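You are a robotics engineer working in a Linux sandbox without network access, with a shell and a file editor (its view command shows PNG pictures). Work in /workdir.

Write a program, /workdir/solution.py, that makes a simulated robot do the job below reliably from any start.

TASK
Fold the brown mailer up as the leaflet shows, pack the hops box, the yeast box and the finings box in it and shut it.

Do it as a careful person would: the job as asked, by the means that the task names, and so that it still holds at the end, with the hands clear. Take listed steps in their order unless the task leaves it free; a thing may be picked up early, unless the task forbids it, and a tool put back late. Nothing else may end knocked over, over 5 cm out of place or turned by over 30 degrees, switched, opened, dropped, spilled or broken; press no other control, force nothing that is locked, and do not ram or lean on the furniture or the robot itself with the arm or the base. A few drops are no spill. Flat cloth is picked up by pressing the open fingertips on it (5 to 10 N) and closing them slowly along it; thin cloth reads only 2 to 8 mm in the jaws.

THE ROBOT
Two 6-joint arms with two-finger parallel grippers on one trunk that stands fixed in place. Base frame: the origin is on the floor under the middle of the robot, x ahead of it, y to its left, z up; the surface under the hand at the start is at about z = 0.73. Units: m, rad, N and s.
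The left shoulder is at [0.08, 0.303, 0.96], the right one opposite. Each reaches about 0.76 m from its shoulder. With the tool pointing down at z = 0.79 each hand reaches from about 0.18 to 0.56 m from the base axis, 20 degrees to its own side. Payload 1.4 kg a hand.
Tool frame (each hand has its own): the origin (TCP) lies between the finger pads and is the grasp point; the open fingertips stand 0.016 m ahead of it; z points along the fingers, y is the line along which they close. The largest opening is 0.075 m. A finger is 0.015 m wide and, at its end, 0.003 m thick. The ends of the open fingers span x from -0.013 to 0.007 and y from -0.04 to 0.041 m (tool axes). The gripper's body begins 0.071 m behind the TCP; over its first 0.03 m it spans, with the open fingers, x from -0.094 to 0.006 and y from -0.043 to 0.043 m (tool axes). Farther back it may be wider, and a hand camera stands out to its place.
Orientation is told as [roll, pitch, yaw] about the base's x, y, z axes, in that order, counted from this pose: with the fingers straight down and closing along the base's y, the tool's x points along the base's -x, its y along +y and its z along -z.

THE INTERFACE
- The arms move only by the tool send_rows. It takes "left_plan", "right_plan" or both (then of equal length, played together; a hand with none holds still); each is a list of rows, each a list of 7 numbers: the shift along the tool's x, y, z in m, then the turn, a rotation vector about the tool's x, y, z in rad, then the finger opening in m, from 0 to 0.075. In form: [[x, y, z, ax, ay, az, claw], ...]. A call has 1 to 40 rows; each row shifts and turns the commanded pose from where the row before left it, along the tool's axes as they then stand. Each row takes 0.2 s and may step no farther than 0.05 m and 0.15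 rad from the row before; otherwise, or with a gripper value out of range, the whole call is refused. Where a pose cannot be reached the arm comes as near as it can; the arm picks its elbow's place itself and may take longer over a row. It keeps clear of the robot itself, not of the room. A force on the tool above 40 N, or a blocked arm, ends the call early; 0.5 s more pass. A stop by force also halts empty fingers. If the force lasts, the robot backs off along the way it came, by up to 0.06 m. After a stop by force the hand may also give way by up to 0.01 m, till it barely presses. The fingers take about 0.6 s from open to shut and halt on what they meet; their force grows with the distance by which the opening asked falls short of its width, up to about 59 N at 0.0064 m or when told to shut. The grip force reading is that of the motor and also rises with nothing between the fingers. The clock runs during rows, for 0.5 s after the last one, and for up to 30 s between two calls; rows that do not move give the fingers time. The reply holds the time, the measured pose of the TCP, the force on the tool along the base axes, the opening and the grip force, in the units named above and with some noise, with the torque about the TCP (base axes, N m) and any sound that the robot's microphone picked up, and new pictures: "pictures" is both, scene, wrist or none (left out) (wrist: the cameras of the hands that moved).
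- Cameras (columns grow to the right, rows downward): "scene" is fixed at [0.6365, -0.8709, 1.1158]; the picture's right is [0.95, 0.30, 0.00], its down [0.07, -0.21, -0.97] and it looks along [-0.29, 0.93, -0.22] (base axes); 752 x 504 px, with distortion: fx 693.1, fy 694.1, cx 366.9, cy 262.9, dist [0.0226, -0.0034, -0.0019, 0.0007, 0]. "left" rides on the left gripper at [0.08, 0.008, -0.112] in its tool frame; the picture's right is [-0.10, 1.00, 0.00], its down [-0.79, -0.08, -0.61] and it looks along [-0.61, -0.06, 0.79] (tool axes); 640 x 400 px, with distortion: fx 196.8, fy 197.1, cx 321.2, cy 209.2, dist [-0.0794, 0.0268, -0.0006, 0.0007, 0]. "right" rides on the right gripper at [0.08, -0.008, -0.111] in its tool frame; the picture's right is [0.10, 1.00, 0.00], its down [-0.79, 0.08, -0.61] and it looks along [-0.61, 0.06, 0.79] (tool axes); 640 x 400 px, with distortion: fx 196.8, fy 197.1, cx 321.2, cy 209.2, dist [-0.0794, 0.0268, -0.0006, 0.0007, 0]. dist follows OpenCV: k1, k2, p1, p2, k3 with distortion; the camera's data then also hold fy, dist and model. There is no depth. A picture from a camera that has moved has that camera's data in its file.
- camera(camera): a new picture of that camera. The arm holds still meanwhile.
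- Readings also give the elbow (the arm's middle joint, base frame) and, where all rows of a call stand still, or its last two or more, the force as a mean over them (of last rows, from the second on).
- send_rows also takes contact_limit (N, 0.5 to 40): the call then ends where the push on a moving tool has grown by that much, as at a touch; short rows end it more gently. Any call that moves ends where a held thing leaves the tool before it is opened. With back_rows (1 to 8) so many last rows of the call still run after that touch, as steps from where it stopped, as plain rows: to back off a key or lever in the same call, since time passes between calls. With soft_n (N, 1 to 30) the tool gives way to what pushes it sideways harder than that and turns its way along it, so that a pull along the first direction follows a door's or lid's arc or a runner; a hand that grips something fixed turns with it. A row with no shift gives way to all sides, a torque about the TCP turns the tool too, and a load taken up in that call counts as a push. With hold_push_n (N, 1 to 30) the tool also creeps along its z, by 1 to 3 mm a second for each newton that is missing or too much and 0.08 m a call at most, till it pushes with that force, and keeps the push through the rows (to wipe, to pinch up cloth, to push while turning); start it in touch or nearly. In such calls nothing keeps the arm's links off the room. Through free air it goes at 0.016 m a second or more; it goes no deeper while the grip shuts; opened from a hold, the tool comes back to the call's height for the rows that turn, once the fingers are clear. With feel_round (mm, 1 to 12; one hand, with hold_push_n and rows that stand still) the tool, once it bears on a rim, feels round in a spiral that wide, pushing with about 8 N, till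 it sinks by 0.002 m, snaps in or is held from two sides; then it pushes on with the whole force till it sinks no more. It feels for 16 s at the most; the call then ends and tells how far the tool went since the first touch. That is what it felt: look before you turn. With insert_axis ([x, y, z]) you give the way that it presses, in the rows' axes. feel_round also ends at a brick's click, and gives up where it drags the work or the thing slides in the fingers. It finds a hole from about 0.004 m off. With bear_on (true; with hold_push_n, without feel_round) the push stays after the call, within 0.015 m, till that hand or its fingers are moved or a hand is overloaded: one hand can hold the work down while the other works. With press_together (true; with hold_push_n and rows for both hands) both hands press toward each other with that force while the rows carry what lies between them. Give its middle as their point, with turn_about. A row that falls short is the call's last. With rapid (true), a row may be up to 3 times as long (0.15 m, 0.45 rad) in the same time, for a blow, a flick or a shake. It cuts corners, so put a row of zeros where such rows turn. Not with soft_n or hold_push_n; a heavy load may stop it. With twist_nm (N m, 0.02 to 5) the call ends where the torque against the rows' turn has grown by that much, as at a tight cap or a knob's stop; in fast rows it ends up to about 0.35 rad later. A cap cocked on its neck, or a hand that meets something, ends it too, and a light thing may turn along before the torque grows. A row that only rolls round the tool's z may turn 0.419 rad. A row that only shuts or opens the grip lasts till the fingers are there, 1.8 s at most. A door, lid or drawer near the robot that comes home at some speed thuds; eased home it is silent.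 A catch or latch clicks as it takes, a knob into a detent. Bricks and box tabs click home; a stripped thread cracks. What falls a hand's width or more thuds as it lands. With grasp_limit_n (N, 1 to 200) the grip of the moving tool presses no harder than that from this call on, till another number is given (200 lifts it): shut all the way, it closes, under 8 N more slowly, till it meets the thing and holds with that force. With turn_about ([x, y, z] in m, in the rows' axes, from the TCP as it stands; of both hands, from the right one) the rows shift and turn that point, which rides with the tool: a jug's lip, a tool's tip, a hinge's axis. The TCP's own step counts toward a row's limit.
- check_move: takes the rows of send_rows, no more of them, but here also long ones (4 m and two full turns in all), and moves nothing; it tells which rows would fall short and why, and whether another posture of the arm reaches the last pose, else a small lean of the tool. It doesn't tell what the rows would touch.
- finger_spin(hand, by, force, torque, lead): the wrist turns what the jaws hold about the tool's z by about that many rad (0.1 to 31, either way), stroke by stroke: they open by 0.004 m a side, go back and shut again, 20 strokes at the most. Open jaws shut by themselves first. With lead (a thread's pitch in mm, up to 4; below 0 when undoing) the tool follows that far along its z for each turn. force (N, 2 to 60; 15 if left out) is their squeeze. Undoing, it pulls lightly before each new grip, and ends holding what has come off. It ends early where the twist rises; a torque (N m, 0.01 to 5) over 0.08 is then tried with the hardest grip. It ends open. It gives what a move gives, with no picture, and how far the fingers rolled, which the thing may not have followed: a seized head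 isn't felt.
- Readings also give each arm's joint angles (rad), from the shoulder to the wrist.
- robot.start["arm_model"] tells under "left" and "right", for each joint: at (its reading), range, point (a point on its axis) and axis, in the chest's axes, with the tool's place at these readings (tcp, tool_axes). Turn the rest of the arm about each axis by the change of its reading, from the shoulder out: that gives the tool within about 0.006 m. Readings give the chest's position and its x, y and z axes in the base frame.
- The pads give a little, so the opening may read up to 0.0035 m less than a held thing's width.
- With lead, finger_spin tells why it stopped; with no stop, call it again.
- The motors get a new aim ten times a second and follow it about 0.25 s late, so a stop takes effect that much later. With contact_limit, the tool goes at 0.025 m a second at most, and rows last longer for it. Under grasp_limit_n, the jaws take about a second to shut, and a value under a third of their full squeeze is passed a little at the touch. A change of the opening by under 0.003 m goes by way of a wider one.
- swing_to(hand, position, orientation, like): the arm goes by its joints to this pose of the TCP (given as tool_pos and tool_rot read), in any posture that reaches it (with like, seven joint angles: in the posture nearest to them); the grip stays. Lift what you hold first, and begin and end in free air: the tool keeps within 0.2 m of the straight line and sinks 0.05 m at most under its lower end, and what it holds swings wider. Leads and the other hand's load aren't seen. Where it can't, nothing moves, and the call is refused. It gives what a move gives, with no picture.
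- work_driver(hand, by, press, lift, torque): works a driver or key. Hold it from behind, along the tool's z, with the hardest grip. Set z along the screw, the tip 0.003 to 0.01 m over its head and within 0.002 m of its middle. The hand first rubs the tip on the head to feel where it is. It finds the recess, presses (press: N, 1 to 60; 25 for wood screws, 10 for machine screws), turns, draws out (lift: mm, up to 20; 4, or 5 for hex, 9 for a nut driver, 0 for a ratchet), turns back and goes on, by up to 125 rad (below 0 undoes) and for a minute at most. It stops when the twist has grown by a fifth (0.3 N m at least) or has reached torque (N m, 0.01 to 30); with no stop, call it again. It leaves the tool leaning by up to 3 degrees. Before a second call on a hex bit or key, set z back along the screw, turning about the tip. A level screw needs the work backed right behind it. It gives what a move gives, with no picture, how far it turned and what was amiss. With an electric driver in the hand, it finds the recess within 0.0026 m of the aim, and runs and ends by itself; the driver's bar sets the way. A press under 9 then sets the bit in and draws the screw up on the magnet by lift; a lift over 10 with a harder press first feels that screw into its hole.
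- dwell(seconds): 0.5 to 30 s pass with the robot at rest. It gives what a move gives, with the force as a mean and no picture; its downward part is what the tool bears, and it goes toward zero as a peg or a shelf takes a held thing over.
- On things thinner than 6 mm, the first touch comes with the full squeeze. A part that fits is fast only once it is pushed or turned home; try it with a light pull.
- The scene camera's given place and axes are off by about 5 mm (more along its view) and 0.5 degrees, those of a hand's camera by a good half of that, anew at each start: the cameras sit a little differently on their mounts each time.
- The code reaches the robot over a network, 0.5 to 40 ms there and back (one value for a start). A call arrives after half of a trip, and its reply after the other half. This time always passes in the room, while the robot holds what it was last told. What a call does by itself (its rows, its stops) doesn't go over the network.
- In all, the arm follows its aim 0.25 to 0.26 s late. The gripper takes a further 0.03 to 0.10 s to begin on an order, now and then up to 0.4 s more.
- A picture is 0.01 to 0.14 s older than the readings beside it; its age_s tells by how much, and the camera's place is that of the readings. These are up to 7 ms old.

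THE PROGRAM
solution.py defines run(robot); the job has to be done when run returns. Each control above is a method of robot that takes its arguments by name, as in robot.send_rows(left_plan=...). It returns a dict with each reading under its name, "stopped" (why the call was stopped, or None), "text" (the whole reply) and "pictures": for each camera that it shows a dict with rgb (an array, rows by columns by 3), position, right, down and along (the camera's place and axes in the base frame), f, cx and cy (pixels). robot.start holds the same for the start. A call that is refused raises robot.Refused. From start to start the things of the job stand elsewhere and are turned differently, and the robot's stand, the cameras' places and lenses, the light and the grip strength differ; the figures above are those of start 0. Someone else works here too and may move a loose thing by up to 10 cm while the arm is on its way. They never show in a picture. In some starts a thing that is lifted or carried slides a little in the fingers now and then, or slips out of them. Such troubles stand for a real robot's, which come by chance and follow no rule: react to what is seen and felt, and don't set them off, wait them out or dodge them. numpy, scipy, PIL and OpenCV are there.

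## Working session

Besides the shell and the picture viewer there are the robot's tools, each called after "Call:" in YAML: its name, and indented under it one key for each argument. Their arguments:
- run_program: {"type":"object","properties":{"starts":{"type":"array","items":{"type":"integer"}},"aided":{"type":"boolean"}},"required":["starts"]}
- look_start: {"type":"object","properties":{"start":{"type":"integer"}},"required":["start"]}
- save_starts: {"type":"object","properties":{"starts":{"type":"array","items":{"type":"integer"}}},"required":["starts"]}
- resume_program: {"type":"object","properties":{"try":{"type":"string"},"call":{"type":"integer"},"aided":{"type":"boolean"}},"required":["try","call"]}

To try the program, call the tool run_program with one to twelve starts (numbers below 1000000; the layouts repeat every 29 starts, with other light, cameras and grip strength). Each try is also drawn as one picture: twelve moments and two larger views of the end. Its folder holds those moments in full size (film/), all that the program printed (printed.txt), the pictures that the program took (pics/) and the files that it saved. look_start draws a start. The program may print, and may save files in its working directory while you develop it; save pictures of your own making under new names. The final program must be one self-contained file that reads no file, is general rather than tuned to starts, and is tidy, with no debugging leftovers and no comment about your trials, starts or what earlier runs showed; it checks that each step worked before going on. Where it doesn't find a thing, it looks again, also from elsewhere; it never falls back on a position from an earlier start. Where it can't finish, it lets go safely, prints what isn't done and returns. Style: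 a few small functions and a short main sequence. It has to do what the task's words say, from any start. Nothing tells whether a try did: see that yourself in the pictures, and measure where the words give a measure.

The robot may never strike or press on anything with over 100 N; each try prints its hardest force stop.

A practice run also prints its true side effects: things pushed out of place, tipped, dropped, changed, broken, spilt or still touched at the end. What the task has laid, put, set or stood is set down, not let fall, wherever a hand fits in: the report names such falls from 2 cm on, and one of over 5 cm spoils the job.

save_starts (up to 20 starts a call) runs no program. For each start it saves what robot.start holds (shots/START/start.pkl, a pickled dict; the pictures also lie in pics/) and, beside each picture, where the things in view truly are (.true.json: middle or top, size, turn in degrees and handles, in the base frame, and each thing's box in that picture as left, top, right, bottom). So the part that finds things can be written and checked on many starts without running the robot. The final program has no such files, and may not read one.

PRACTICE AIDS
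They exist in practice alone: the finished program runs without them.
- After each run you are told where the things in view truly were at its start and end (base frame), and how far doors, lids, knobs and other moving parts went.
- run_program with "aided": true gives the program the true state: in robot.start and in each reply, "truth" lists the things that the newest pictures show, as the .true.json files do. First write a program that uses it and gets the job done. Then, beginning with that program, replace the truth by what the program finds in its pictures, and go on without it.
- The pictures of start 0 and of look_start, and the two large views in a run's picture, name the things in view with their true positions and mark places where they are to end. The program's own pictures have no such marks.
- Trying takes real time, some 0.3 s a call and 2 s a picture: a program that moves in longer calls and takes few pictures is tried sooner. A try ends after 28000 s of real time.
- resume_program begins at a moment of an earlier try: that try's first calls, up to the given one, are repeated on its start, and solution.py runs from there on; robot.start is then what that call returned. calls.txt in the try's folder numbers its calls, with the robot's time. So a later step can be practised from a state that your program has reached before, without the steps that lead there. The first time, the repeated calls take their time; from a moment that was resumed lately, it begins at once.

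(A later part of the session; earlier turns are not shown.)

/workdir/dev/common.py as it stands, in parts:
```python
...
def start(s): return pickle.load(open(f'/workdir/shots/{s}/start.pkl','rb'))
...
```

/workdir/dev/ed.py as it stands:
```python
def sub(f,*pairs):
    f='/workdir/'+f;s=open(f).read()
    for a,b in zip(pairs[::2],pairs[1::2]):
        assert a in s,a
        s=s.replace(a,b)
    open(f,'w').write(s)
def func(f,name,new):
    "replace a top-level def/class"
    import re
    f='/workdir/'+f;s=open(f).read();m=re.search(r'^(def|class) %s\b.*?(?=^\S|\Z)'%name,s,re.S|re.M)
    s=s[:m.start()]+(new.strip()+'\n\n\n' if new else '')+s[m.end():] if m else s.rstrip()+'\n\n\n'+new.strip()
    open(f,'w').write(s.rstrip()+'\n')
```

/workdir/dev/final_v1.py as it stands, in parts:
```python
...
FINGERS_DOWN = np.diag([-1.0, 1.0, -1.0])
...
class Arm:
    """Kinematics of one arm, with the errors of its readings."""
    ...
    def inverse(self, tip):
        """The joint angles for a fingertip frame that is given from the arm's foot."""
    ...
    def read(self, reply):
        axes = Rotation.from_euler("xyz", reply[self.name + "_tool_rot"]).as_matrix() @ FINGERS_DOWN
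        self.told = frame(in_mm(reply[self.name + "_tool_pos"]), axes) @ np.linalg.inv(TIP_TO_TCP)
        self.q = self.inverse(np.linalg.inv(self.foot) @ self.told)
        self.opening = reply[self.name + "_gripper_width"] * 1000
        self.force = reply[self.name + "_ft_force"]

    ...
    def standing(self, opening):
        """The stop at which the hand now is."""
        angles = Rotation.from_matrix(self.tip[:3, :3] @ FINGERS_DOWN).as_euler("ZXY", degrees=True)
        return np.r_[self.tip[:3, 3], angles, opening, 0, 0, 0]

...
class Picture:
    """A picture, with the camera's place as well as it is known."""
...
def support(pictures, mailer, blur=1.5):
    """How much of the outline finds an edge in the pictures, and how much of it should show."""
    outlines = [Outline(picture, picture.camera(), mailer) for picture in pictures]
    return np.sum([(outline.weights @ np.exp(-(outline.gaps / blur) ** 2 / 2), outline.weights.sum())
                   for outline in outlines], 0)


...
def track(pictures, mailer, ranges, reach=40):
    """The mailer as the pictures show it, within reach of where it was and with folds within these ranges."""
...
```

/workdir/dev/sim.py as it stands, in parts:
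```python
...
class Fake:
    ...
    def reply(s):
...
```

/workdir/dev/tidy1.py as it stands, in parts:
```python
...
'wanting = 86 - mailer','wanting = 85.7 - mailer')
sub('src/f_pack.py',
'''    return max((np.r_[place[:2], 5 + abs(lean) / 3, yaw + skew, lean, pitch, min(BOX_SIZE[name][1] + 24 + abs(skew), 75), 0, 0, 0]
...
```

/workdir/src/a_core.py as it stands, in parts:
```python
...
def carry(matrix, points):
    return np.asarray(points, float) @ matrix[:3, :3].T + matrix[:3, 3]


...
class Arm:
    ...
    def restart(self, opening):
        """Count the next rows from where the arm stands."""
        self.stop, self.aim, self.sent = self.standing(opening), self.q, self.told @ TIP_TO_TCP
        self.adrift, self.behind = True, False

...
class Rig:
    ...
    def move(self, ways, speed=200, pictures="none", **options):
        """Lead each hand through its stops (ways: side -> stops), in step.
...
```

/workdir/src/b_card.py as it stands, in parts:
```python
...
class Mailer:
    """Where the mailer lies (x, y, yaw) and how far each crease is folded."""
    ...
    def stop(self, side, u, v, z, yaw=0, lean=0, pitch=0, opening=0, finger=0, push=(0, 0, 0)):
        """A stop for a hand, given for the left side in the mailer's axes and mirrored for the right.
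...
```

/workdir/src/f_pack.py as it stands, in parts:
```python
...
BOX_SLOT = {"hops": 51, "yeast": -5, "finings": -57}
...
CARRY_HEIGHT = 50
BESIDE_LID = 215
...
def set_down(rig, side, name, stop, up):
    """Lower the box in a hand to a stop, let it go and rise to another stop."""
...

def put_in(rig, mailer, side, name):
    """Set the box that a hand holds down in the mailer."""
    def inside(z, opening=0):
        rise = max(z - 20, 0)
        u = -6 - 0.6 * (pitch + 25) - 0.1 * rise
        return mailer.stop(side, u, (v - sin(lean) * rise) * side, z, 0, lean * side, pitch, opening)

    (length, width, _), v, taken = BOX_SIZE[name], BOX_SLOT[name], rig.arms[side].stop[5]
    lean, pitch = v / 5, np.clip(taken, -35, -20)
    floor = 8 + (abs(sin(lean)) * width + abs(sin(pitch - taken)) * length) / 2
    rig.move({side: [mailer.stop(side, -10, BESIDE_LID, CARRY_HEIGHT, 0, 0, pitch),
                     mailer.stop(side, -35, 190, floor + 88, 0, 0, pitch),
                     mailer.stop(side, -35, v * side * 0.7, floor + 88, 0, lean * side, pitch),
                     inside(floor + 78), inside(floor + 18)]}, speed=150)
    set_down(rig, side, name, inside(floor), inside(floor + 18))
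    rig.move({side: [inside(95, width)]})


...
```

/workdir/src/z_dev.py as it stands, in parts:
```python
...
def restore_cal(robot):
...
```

Call:
resume_program:
  try: "091_start215"
  call: 169
  aided: true

```text
start 215: the program ran to its end; ended at 602 s after 2 calls; force stops 0; side effects: none; picture: runs/093_start215/film.png
truly, at the start (base frame, m): brown mailer middle [0.265, -0.025, 0.731], turned -107.0 degrees; hops box middle [0.497, 0.172, 0.738], turned -174.0 degrees; brown mailer inside top [0.269, -0.026, 0.733], turned -107.0 degrees; yeast box middle [0.539, -0.261, 0.738], turned 59.0 degrees; finings box middle [0.267, -0.353, 0.738], turned -37.0 degrees; brown mailer right back ear middle [0.32, -0.17, 0.731], turned to 0.0 degrees (shut 90.0, open 0.0); brown mailer right lid wing middle [0.415, -0.188, 0.731], turned to 0.0 degrees (shut 90.0, open 0.0); brown mailer right wall top middle [0.215, -0.188, 0.731], turned to 0.0 degrees (shut 90.0, open 0.0); brown mailer right outer wall middle [0.226, -0.152, 0.731], turned to 0.0 degrees (shut 90.0, open 0.0); brown mailer right inner wall middle [0.204, -0.224, 0.731], turned to 0.0 degrees (shut 90.0, open 0.0); brown mailer front wall middle [0.173, 0.003, 0.731], turned to 0.0 degrees (shut 90.0, open 0.0); brown mailer left outer wall middle [0.303, 0.102, 0.731], turned to 0.0 degrees (shut 90.0, open 0.0); brown mailer back wall middle [0.357, -0.053, 0.731], turned to -0.0 degrees (shut 90.0, open 0.0); brown mailer left front ear middle [0.21, 0.12, 0.731], turned to -0.0 degrees (shut 90.0, open 0.0); brown mailer left back ear middle [0.391, 0.065, 0.731], turned to 0.0 degrees (shut 90.0, open 0.0); brown mailer left wall top middle [0.314, 0.139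, 0.731], turned to 0.0 degrees (shut 90.0, open 0.0)
truly, at the end (base frame, m): brown mailer middle [0.339, 0.017, 0.731], turned -86.0 degrees; hops box middle [0.33, 0.086, 0.77], turned 91.0 degrees; brown mailer inside top [0.343, 0.018, 0.733], turned -86.0 degrees; yeast box middle [0.539, -0.261, 0.738], turned 59.0 degrees; finings box middle [0.387, -0.378, 0.738], turned -10.0 degrees; brown mailer left wall top middle [0.333, 0.112, 0.801], turned to 80.4 degrees (shut 90.0, open 0.0); brown mailer left inner wall middle [0.334, 0.109, 0.768], turned to 98.9 degrees (shut 90.0, open 0.0); brown mailer left front ear middle [0.298, 0.11, 0.766], turned to 89.5 degrees (shut 90.0, open 0.0); brown mailer left outer wall middle [0.333, 0.116, 0.766], turned to 89.6 degrees (shut 90.0, open 0.0); brown mailer front wall middle [0.276, 0.013, 0.766], turned to 86.8 degrees (shut 90.0, open 0.0); brown mailer left back ear middle [0.369, 0.114, 0.766], turned to 89.5 degrees (shut 90.0, open 0.0); brown mailer back wall middle [0.402, 0.021, 0.766], turned to 87.0 degrees (shut 90.0, open 0.0); brown mailer lid middle [0.421, 0.022, 0.858], turned to -13.5 degrees (shut 90.0, open 0.0); brown mailer left lid wing middle [0.414, 0.135, 0.858], turned to -0.0 degrees (shut 90.0, open 0.0); brown mailer right inner wall middle [0.345, -0.074, 0.768], turned to 99.4 degrees (shut 90.0, open 0.0); brown mailer right wall top middle [0.345, -0.078, 0.801], turned to 79.9 degrees (shut 90.0, open 0.0)
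truly, parts that move: brown mailer right back ear turns from 90 (shut) to 0 (open) degrees: 0 at the start, -9.3 to 155.9 on the way, 89.5 at the end; brown mailer right lid wing turns from 90 (shut) to 0 (open) degrees: 0 at the start, -0.1 to 0 on the way, 0 at the end; brown mailer right wall top turns from 90 (shut) to 0 (open) degrees: 0 at the start, -0.6 to 99.4 on the way, 79.9 at the end; brown mailer right outer wall turns from 90 (shut) to 0 (open) degrees: 0 at the start, -1.7 to 90.4 on the way, 89.7 at the end; brown mailer right inner wall turns from 90 (shut) to 0 (open) degrees: 0 at the start, 0 to 110.4 on the way, 99.4 at the end; brown mailer front wall turns from 90 (shut) to 0 (open) degrees: 0 at the start, 0 to 150.2 on the way, 86.8 at the end; brown mailer left outer wall turns from 90 (shut) to 0 (open) degrees: 0 at the start, -0.1 to 90.4 on the way, 89.6 at the end; brown mailer back wall turns from 90 (shut) to 0 (open) degrees: -0 at the start, -0 to 94.3 on the way, 87 at the end
t: 601.6 / left_tool_pos: [0.3246, 0.0712, 0.7959] / left_tool_rot: [0.264, -0.393, -0.011] / left_ft_force: [2.3, -1.0, -2.0] / left_ft_torque: [-0.01, -0.04, -0.07] / left_gripper_width: 0.0222 / left_finger_force: 0.0 / left_joint angles: [0.841, 0.548, 0.0, 1.901, 0.628 stopped in row 21 (left hand): the held thing left the tool; the commanded pose is now the measured one 0.0222
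[{'name': 'brown mailer', 'centre': [0.339, 0.017, 0.731], 'size': [0.196, 0.123, 0.003], 'yaw': -86.0, 'tilt': 0, 'foot_top_z': [0.73, 0.733]}, {'name': 'hops box', 'centre': [0.33, 0.086, 0.77], 'size': [0.074, 0.048, 0.017], 'yaw': 91.0, 'tilt': 90, 'foot_top_z': [0.733, 0.807]}]
[{'name': 'brown mailer', 'centre': [0.339, 0.017, 0.731], 'size': [0.196, 0.123, 0.003], 'yaw': -86.0, 'tilt': 0, 'foot_top_z': [0.73, 0.733]}, {'name': 'hops box', 'centre': [0.33, 0.086, 0.77], 'size': [0.074, 0.048, 0.017], 'yaw': 91.0, 'tilt': 90, 'foot_top_z': [0.733, 0.807]}]
```

```bash
cd /workdir; ls runs/093_start215/pics; python - <<'EOF'
import cv2,numpy as np,glob
d='/workdir/runs/093_start215/'
a=cv2.imread(sorted(glob.glob(d+'pics/*scene.png'))[-1])[130:380,200:500];b=cv2.imread(sorted(glob.glob(d+'pics/*left.png'))[-1])
cv2.imwrite('/workdir/v/a.png',np.hstack([cv2.resize(a,(480,400)),b]))
EOF
grep -h -A2 "left the tool" runs/0[789]*/notes.txt | grep -v "^--" | cut -c1-130 | grep -B1 -A1 "hops\|yeast\|finings" | head -40; grep -h "heard" runs/0[789]*/notes.txt | sed 's/.*heard/heard/' | sort | uniq -c
```

```text
209_scene.json
209_scene.png
210_left.json
210_left.png
209   # stopped in row 5 (right hand): the held thing left the tool; the commanded pose is now the measured one
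211 finings [ 540 -218   10] err [-1 -1  0] [ 591 -216    5    7    0  -25   62]
213 finings [ 539 -218   10] err [-2 -2  0] [ 540 -218    5   10    0  -25   62]
60   # stopped in row 10 (right hand): the held thing left the tool; the commanded pose is now the measured one
--
20   # stopped in row 8 (left hand): the held thing left the tool; the commanded pose is now the measured one
23 hops [537 251 110] err [ 1  2 -2] [537 248   5 -71   0 -25  72]
28   set l e[-5 -1 -2] w47 F3 g22 m [0 0 0] 
--
29   # stopped in row 4 (left hand): the held thing left the tool; the commanded pose is now the measured one
34 park hops [535 224  -2] [530 285  -2] 2.0
35 hops [533 224  -2] err [ 0  0 -1] [535 224   5  -2   0 -25  72]
91   # stopped in row 10 (right hand): the held thing left the tool; the commanded pose is now the measured one
--
29   # stopped in row 8 (left hand): the held thing left the tool; the commanded pose is now the measured one
33 park hops [545 226   2] [605 230  -7] 0.0
34 hops [543 226   1] err [ 1  1 -1] [545 226   5   2   0 -25  72]
67   # stopped in row 11 (right hand): the held thing left the tool; the commanded pose is now the measured one
     68 heard: click, click
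```

View /workdir/v/a.png

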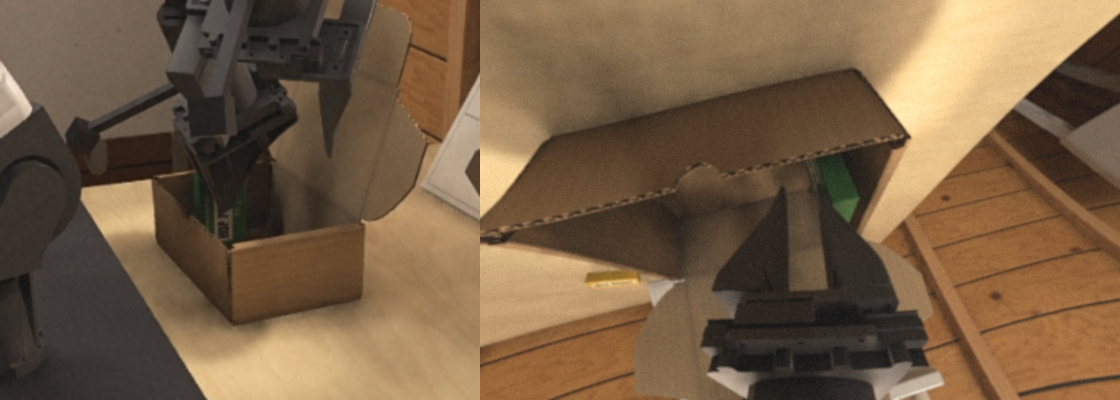

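Call:
resume_program:
  try: "091_start215"
  call: 168
  aided: true

```text
start 215: the program ran to its end; ended at 597 s after 2 calls; force stops 0; side effects: hops box is still touched; picture: runs/094_start215/film.png
truly, at the start (base frame, m): brown mailer middle [0.265, -0.025, 0.731], turned -107.0 degrees; hops box middle [0.497, 0.172, 0.738], turned -174.0 degrees; brown mailer inside top [0.269, -0.026, 0.733], turned -107.0 degrees; yeast box middle [0.539, -0.261, 0.738], turned 59.0 degrees; finings box middle [0.267, -0.353, 0.738], turned -37.0 degrees; brown mailer right back ear middle [0.32, -0.17, 0.731], turned to 0.0 degrees (shut 90.0, open 0.0); brown mailer right lid wing middle [0.415, -0.188, 0.731], turned to 0.0 degrees (shut 90.0, open 0.0); brown mailer right wall top middle [0.215, -0.188, 0.731], turned to 0.0 degrees (shut 90.0, open 0.0); brown mailer right outer wall middle [0.226, -0.152, 0.731], turned to 0.0 degrees (shut 90.0, open 0.0); brown mailer right inner wall middle [0.204, -0.224, 0.731], turned to 0.0 degrees (shut 90.0, open 0.0); brown mailer front wall middle [0.173, 0.003, 0.731], turned to 0.0 degrees (shut 90.0, open 0.0); brown mailer left outer wall middle [0.303, 0.102, 0.731], turned to 0.0 degrees (shut 90.0, open 0.0); brown mailer back wall middle [0.357, -0.053, 0.731], turned to -0.0 degrees (shut 90.0, open 0.0); brown mailer left front ear middle [0.21, 0.12, 0.731], turned to -0.0 degrees (shut 90.0, open 0.0); brown mailer left back ear middle [0.391, 0.065, 0.731], turned to 0.0 degrees (shut 90.0, open 0.0); brown mailer left wall top middle [0.314, 0.139, 0.731], turned to 0.0 degrees (shut 90.0, open 0.0)
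truly, at the end (base frame, m): brown mailer middle [0.341, 0.015, 0.731], turned -86.0 degrees; hops box middle [0.527, 0.23, 0.78], turned -179.0 degrees; brown mailer inside top [0.345, 0.015, 0.733], turned -86.0 degrees; yeast box middle [0.539, -0.261, 0.738], turned 59.0 degrees; finings box middle [0.387, -0.378, 0.738], turned -10.0 degrees; brown mailer left lid wing middle [0.415, 0.133, 0.858], turned to -0.0 degrees (shut 90.0, open 0.0); brown mailer right wall top middle [0.347, -0.08, 0.801], turned to 79.9 degrees (shut 90.0, open 0.0); brown mailer left back ear middle [0.37, 0.112, 0.766], turned to 89.5 degrees (shut 90.0, open 0.0); brown mailer right lid wing middle [0.43, -0.092, 0.858], turned to 0.0 degrees (shut 90.0, open 0.0); brown mailer right front ear middle [0.311, -0.082, 0.766], turned to 89.5 degrees (shut 90.0, open 0.0); brown mailer right outer wall middle [0.347, -0.083, 0.766], turned to 89.7 degrees (shut 90.0, open 0.0); brown mailer left wall top middle [0.334, 0.11, 0.801], turned to 80.4 degrees (shut 90.0, open 0.0); brown mailer left outer wall middle [0.334, 0.113, 0.766], turned to 89.6 degrees (shut 90.0, open 0.0); brown mailer left inner wall middle [0.334, 0.106, 0.768], turned to 99.0 degrees (shut 90.0, open 0.0); brown mailer lid middle [0.422, 0.02, 0.858], turned to -13.3 degrees (shut 90.0, open 0.0); brown mailer back wall middle [0.404, 0.019, 0.766], turned to 87.0 degrees (shut 90.0, open 0.0)
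truly, parts that move: brown mailer right back ear turns from 90 (shut) to 0 (open) degrees: 0 at the start, -9.3 to 155.9 on the way, 89.5 at the end; brown mailer right lid wing turns from 90 (shut) to 0 (open) degrees: 0 at the start, -0.1 to 0 on the way, 0 at the end; brown mailer right wall top turns from 90 (shut) to 0 (open) degrees: 0 at the start, -0.6 to 99.4 on the way, 79.9 at the end; brown mailer right outer wall turns from 90 (shut) to 0 (open) degrees: 0 at the start, -1.7 to 90.4 on the way, 89.7 at the end; brown mailer right inner wall turns from 90 (shut) to 0 (open) degrees: 0 at the start, 0 to 110.4 on the way, 99.4 at the end; brown mailer front wall turns from 90 (shut) to 0 (open) degrees: 0 at the start, 0 to 150.2 on the way, 86.8 at the end; brown mailer left outer wall turns from 90 (shut) to 0 (open) degrees: 0 at the start, -0.1 to 90.4 on the way, 89.6 at the end; brown mailer back wall turns from 90 (shut) to 0 (open) degrees: -0 at the start, -0 to 94.3 on the way, 87 at the end
t: 596.7 / left_tool_pos: [0.522, 0.231, 0.7886] / left_tool_rot: [0.024, -0.361, 0.031] / left_ft_force: [7.1, -0.5, -2.0] / left_ft_torque: [0.0, 0.05, -0.09] / left_gripper_width: 0.0465 / left_finger_force: 24.6 / left_joint angles: [0.164, 0.77, 0.0, 1.539, 0.482, 1.66 None 0.0465
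[{'name': 'brown mailer', 'centre': [0.341, 0.015, 0.731], 'size': [0.196, 0.123, 0.003], 'yaw': -86.0, 'tilt': 0, 'foot_top_z': [0.73, 0.733]}, {'name': 'hops box', 'centre': [0.527, 0.23, 0.78], 'size': [0.074, 0.048, 0.017], 'yaw': -179.0, 'tilt': 1, 'foot_top_z': [0.771, 0.789]}]
[{'name': 'brown mailer', 'centre': [0.341, 0.015, 0.731], 'size': [0.196, 0.123, 0.003], 'yaw': -86.0, 'tilt': 0, 'foot_top_z': [0.73, 0.733]}, {'name': 'hops box', 'centre': [0.527, 0.23, 0.78], 'size': [0.074, 0.048, 0.017], 'yaw': -179.0, 'tilt': 1, 'foot_top_z': [0.771, 0.789]}]
```

```bash
cd /workdir && cat > dev/x31.py <<'EOF'
def held(rig,side,name,tag):
    t=D.things[name+' box'];c=np.array(t['centre'])*1000-(0,0,730);a=rig.arms[side]
    print(tag,name+' box' in D.seen,'t',rig.reply['t'],'box',c,t['yaw'],t['tilt'],'in hand',carry(np.linalg.inv(a.tip),c),'tip',a.tip[:3,3],'w%.1f'%a.opening,rig.reply['stopped'])
def trial(robot):
    rig,m,_,_=restore_cal(robot) if 0 else (Rig(robot),Mailer((341,15,4)),0,0)
    tr=pickle.load(open('/workdir/cache/cal2_%d.pkl'%START,'rb'))[0]
    for s in SIDES: rig.arms[s].trim=tr[s];rig.arms[s].restart(0 if s==1 else 75)
    D.m=m;side=1;pitch=-25;v=51;lean=10.2;floor=12.3
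    def inside(z):
        rise=max(z-20,0);return m.stop(side,-6-.1*rise,v-sin(lean)*rise,z,0,lean,pitch)
    rig.move({side:[m.stop(side,-10,215,50,0,0,pitch),m.stop(side,-35,190,floor+88,0,0,pitch),m.stop(side,-35,v*.7,floor+88,0,lean,pitch),inside(floor+78)]},speed=150,pictures='wrist');held(rig,side,'hops','above')
    for z in (78,66,50,30):
        rig.move({side:[inside(z)]},speed=150,pictures='wrist');held(rig,side,'hops',z)
EOF
./mk x31
```

```text
(no output)
```

Call:
resume_program:
  try: "091_start215"
  call: 168
  aided: true

```text
start 215: the program ran to its end; ended at 604 s after 5 calls; force stops 0; side effects: hops box is still touched; picture: runs/095_start215/film.png
truly, at the start (base frame, m): brown mailer middle [0.265, -0.025, 0.731], turned -107.0 degrees; hops box middle [0.497, 0.172, 0.738], turned -174.0 degrees; brown mailer inside top [0.269, -0.026, 0.733], turned -107.0 degrees; yeast box middle [0.539, -0.261, 0.738], turned 59.0 degrees; finings box middle [0.267, -0.353, 0.738], turned -37.0 degrees; brown mailer right back ear middle [0.32, -0.17, 0.731], turned to 0.0 degrees (shut 90.0, open 0.0); brown mailer right lid wing middle [0.415, -0.188, 0.731], turned to 0.0 degrees (shut 90.0, open 0.0); brown mailer right wall top middle [0.215, -0.188, 0.731], turned to 0.0 degrees (shut 90.0, open 0.0); brown mailer right outer wall middle [0.226, -0.152, 0.731], turned to 0.0 degrees (shut 90.0, open 0.0); brown mailer right inner wall middle [0.204, -0.224, 0.731], turned to 0.0 degrees (shut 90.0, open 0.0); brown mailer front wall middle [0.173, 0.003, 0.731], turned to 0.0 degrees (shut 90.0, open 0.0); brown mailer left outer wall middle [0.303, 0.102, 0.731], turned to 0.0 degrees (shut 90.0, open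 0.0); brown mailer back wall middle [0.357, -0.053, 0.731], turned to -0.0 degrees (shut 90.0, open 0.0); brown mailer left front ear middle [0.21, 0.12, 0.731], turned to -0.0 degrees (shut 90.0, open 0.0); brown mailer left back ear middle [0.391, 0.065, 0.731], turned to 0.0 degrees (shut 90.0, open 0.0); brown mailer left wall top middle [0.314, 0.139, 0.731], turned to 0.0 degrees (shut 90.0, open 0.0)
truly, at the end (base frame, m): brown mailer middle [0.341, 0.015, 0.731], turned -86.0 degrees; hops box middle [0.328, 0.064, 0.759], turned -174.0 degrees; brown mailer inside top [0.345, 0.015, 0.733], turned -86.0 degrees; yeast box middle [0.539, -0.261, 0.738], turned 59.0 degrees; finings box middle [0.387, -0.378, 0.738], turned -10.0 degrees; brown mailer left inner wall middle [0.334, 0.106, 0.768], turned to 99.0 degrees (shut 90.0, open 0.0); brown mailer left front ear middle [0.299, 0.107, 0.766], turned to 89.5 degrees (shut 90.0, open 0.0); brown mailer left outer wall middle [0.334, 0.113, 0.766], turned to 89.6 degrees (shut 90.0, open 0.0); brown mailer left wall top middle [0.334, 0.11, 0.801], turned to 80.4 degrees (shut 90.0, open 0.0); brown mailer front wall middle [0.277, 0.011, 0.766], turned to 86.8 degrees (shut 90.0, open 0.0); brown mailer left back ear middle [0.37, 0.112, 0.766], turned to 89.5 degrees (shut 90.0, open 0.0); brown mailer back wall middle [0.404, 0.019, 0.766], turned to 87.0 degrees (shut 90.0, open 0.0); brown mailer lid middle [0.422, 0.02, 0.858], turned to -13.3 degrees (shut 90.0, open 0.0); brown mailer right inner wall middle [0.347, -0.076, 0.768], turned to 99.4 degrees (shut 90.0, open 0.0); brown mailer right front ear middle [0.311, -0.082, 0.766], turned to 89.5 degrees (shut 90.0, open 0.0); brown mailer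 left lid wing middle [0.415, 0.133, 0.858], turned to -0.0 degrees (shut 90.0, open 0.0)
truly, parts that move: brown mailer right back ear turns from 90 (shut) to 0 (open) degrees: 0 at the start, 0 to 0 on the way, 0 at the end; brown mailer right lid wing turns from 90 (shut) to 0 (open) degrees: 0 at the start, 0 to 0 on the way, 0 at the end; brown mailer right wall top turns from 90 (shut) to 0 (open) degrees: 0 at the start, 0 to 79.9 on the way, 79.9 at the end; brown mailer right outer wall turns from 90 (shut) to 0 (open) degrees: 0 at the start, 0 to 89.7 on the way, 89.7 at the end; brown mailer right inner wall turns from 90 (shut) to 0 (open) degrees: 0 at the start, 0 to 99.4 on the way, 99.4 at the end; brown mailer front wall turns from 90 (shut) to 0 (open) degrees: 0 at the start, 0 to 86.8 on the way, 86.8 at the end; brown mailer left outer wall turns from 90 (shut) to 0 (open) degrees: 0 at the start, 0 to 89.6 on the way, 89.6 at the end; brown mailer back wall turns from 90 (shut) to 0 (open) degrees: -0 at the start, -0 to 87 on the way, 87 at the end
above True t 601.1 box [320.  49.  87.] -173.0 10 in hand [ 8.1  4.4 -2.6] tip [328.9  45.3  87.5] w46.5 None
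78 True t 601.8 box [322.  54.  76.] -174.0 10 in hand [ 8.4  3.4 -2.9] tip [331.1  51.3  76.4] w46.5 None
66 True t 602.6 box [323.  56.  65.] -174.0 10 in hand [ 8.7  4.  -3.6] tip [332.7  52.8  64.9] w46.5 None
50 True t 603.3 box [325.  60.  49.] -174.0 10 in hand [ 8.4  4.1 -3.6] tip [334.5  56.7  48.7] w46.5 None
30 True t 604.1 box [327.  64.  29.] -174.0 10 in hand [ 8.5  3.7 -3.8] tip [336.6  61.2  28.7] w46.5 None
```

```bash
cd /workdir && python - <<'EOF'
import pickle,numpy as np
exec(open('dev/final_v1.py').read())
np.set_printoptions(precision=1,suppress=True)
tr=pickle.load(open('cache/cal2_215.pkl','rb'))[0]
a=Arm(1,dict(left_tool_pos=[0.3246, 0.0712, 0.7959],left_tool_rot=[0.264, -0.393, -0.011],left_gripper_width=.02,left_ft_force=[0,0,0]));a.trim=tr[1]
print(a.standing(0))
L=pickle.load(open('runs/095_start215/log.pkl','rb'))
for e in L: print(e['tips'][1][:3,3],Rotation.from_matrix(e['tips'][1][:3,:3]@FINGERS_DOWN).as_euler('ZXY',degrees=True),e['stops'][1][:6])
import json,cv2
for n in ('201','210'):
  P=[]
  for s,nm in ((1,'left'),(-1,'right')):
    j=json.load(open(f'runs/091_start215/pics/{n}_{nm}.json'));j['rgb']=cv2.imread(f'runs/091_start215/pics/{n}_{nm}.png')[...,::-1]
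    st=pickle.load(open('shots/12/start.pkl','rb'))
    a0=Arm(s,st);p0=Picture(st['pictures'][nm],a0);p=Picture(j)
    a0.told=p.mount@np.linalg.inv(p0.mount);a0.q=a0.inverse(np.linalg.inv(a0.foot)@a0.told);a0.trim=tr[s];P.append(Picture(j,a0))
  m=Mailer((0,0,0));m.__dict__=pickle.load(open('runs/092_start215/state_174.pkl','rb'))[4];m.place=np.array([365.,0,0])
  f=track(P,m,{k:(m.folds[k]-20,m.folds[k]+20) for k in('back','lid','front')});print(n,f.place,support(P,f))
G=pickle.load(open('runs/092_start215/state_174.pkl','rb'))[2];print(carry(G,[341,15,0]))
EOF
```

```text
[332.4  58.4  53.3   3.3  10.6 -24.3   0.    0.    0.    0. ]
[328.9  45.3  87.5] [  6.    9.7 -26.1] [325.3  52.5  90.3   4.   10.2 -25. ]
[331.1  51.3  76.4] [  5.3  10.1 -25.9] [326.4  54.8  78.    4.   10.2 -25. ]
[332.7  52.8  64.9] [  5.1  10.1 -26. ] [327.4  57.   66.    4.   10.2 -25. ]
[334.5  56.7  48.7] [  5.2  10.3 -26. ] [328.8  59.9  50.    4.   10.2 -25. ]
[336.6  61.2  28.7] [  5.2  10.4 -26. ] [330.6  63.6  30.    4.   10.2 -25. ]
201 [347.4  12.7   4. ] [348.2 471.7]
210 [344.8  19.4   1.8] [356.2 470.7]
[348.9  11.2   0. ]
```

```bash
cd /workdir/dev && python - <<'EOF'
from ed import sub,func
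func('src/f_pack.py','put_in','''
def put_in(rig, mailer, side, name):
    """Carry the box that a hand holds over the side wall and lower it straight into the mailer."""
    def inside(z, opening=0):
        u, aslant = -3 - 0.6 * (pitch + 25), sin(lean) * max(z - 20, 0)
        return mailer.stop(side, u, (v - aslant) * side, z, 0, lean * side, pitch, opening)

    (length, width, _), v, taken = BOX_SIZE[name], BOX_SLOT[name], rig.arms[side].stop[5]
    lean, pitch = v / 5, np.clip(taken, -35, -20)
    floor = 8 + (abs(sin(lean)) * width + abs(sin(pitch - taken)) * length) / 2
    rig.move({side: [mailer.stop(side, -10, BESIDE_LID, CARRY_HEIGHT, 0, 0, pitch),
                     mailer.stop(side, -20, 190, floor + 90, 0, 0, pitch), inside(floor + 90)]}, speed=150)  #D above
    rig.move({side: [inside(floor + 18)]}, speed=80)
    set_down(rig, side, name, inside(floor), inside(floor + 18))
    rig.move({side: [inside(95, width)]})
''')
EOF
cd ..; ./final; rm -rf runs/0[0-6]*/pics runs/0[0-6]*/log.pkl 2>&1 | tail -1; du -sh runs
```

```text
1619 lines; long: 0
6.6G	runs
```

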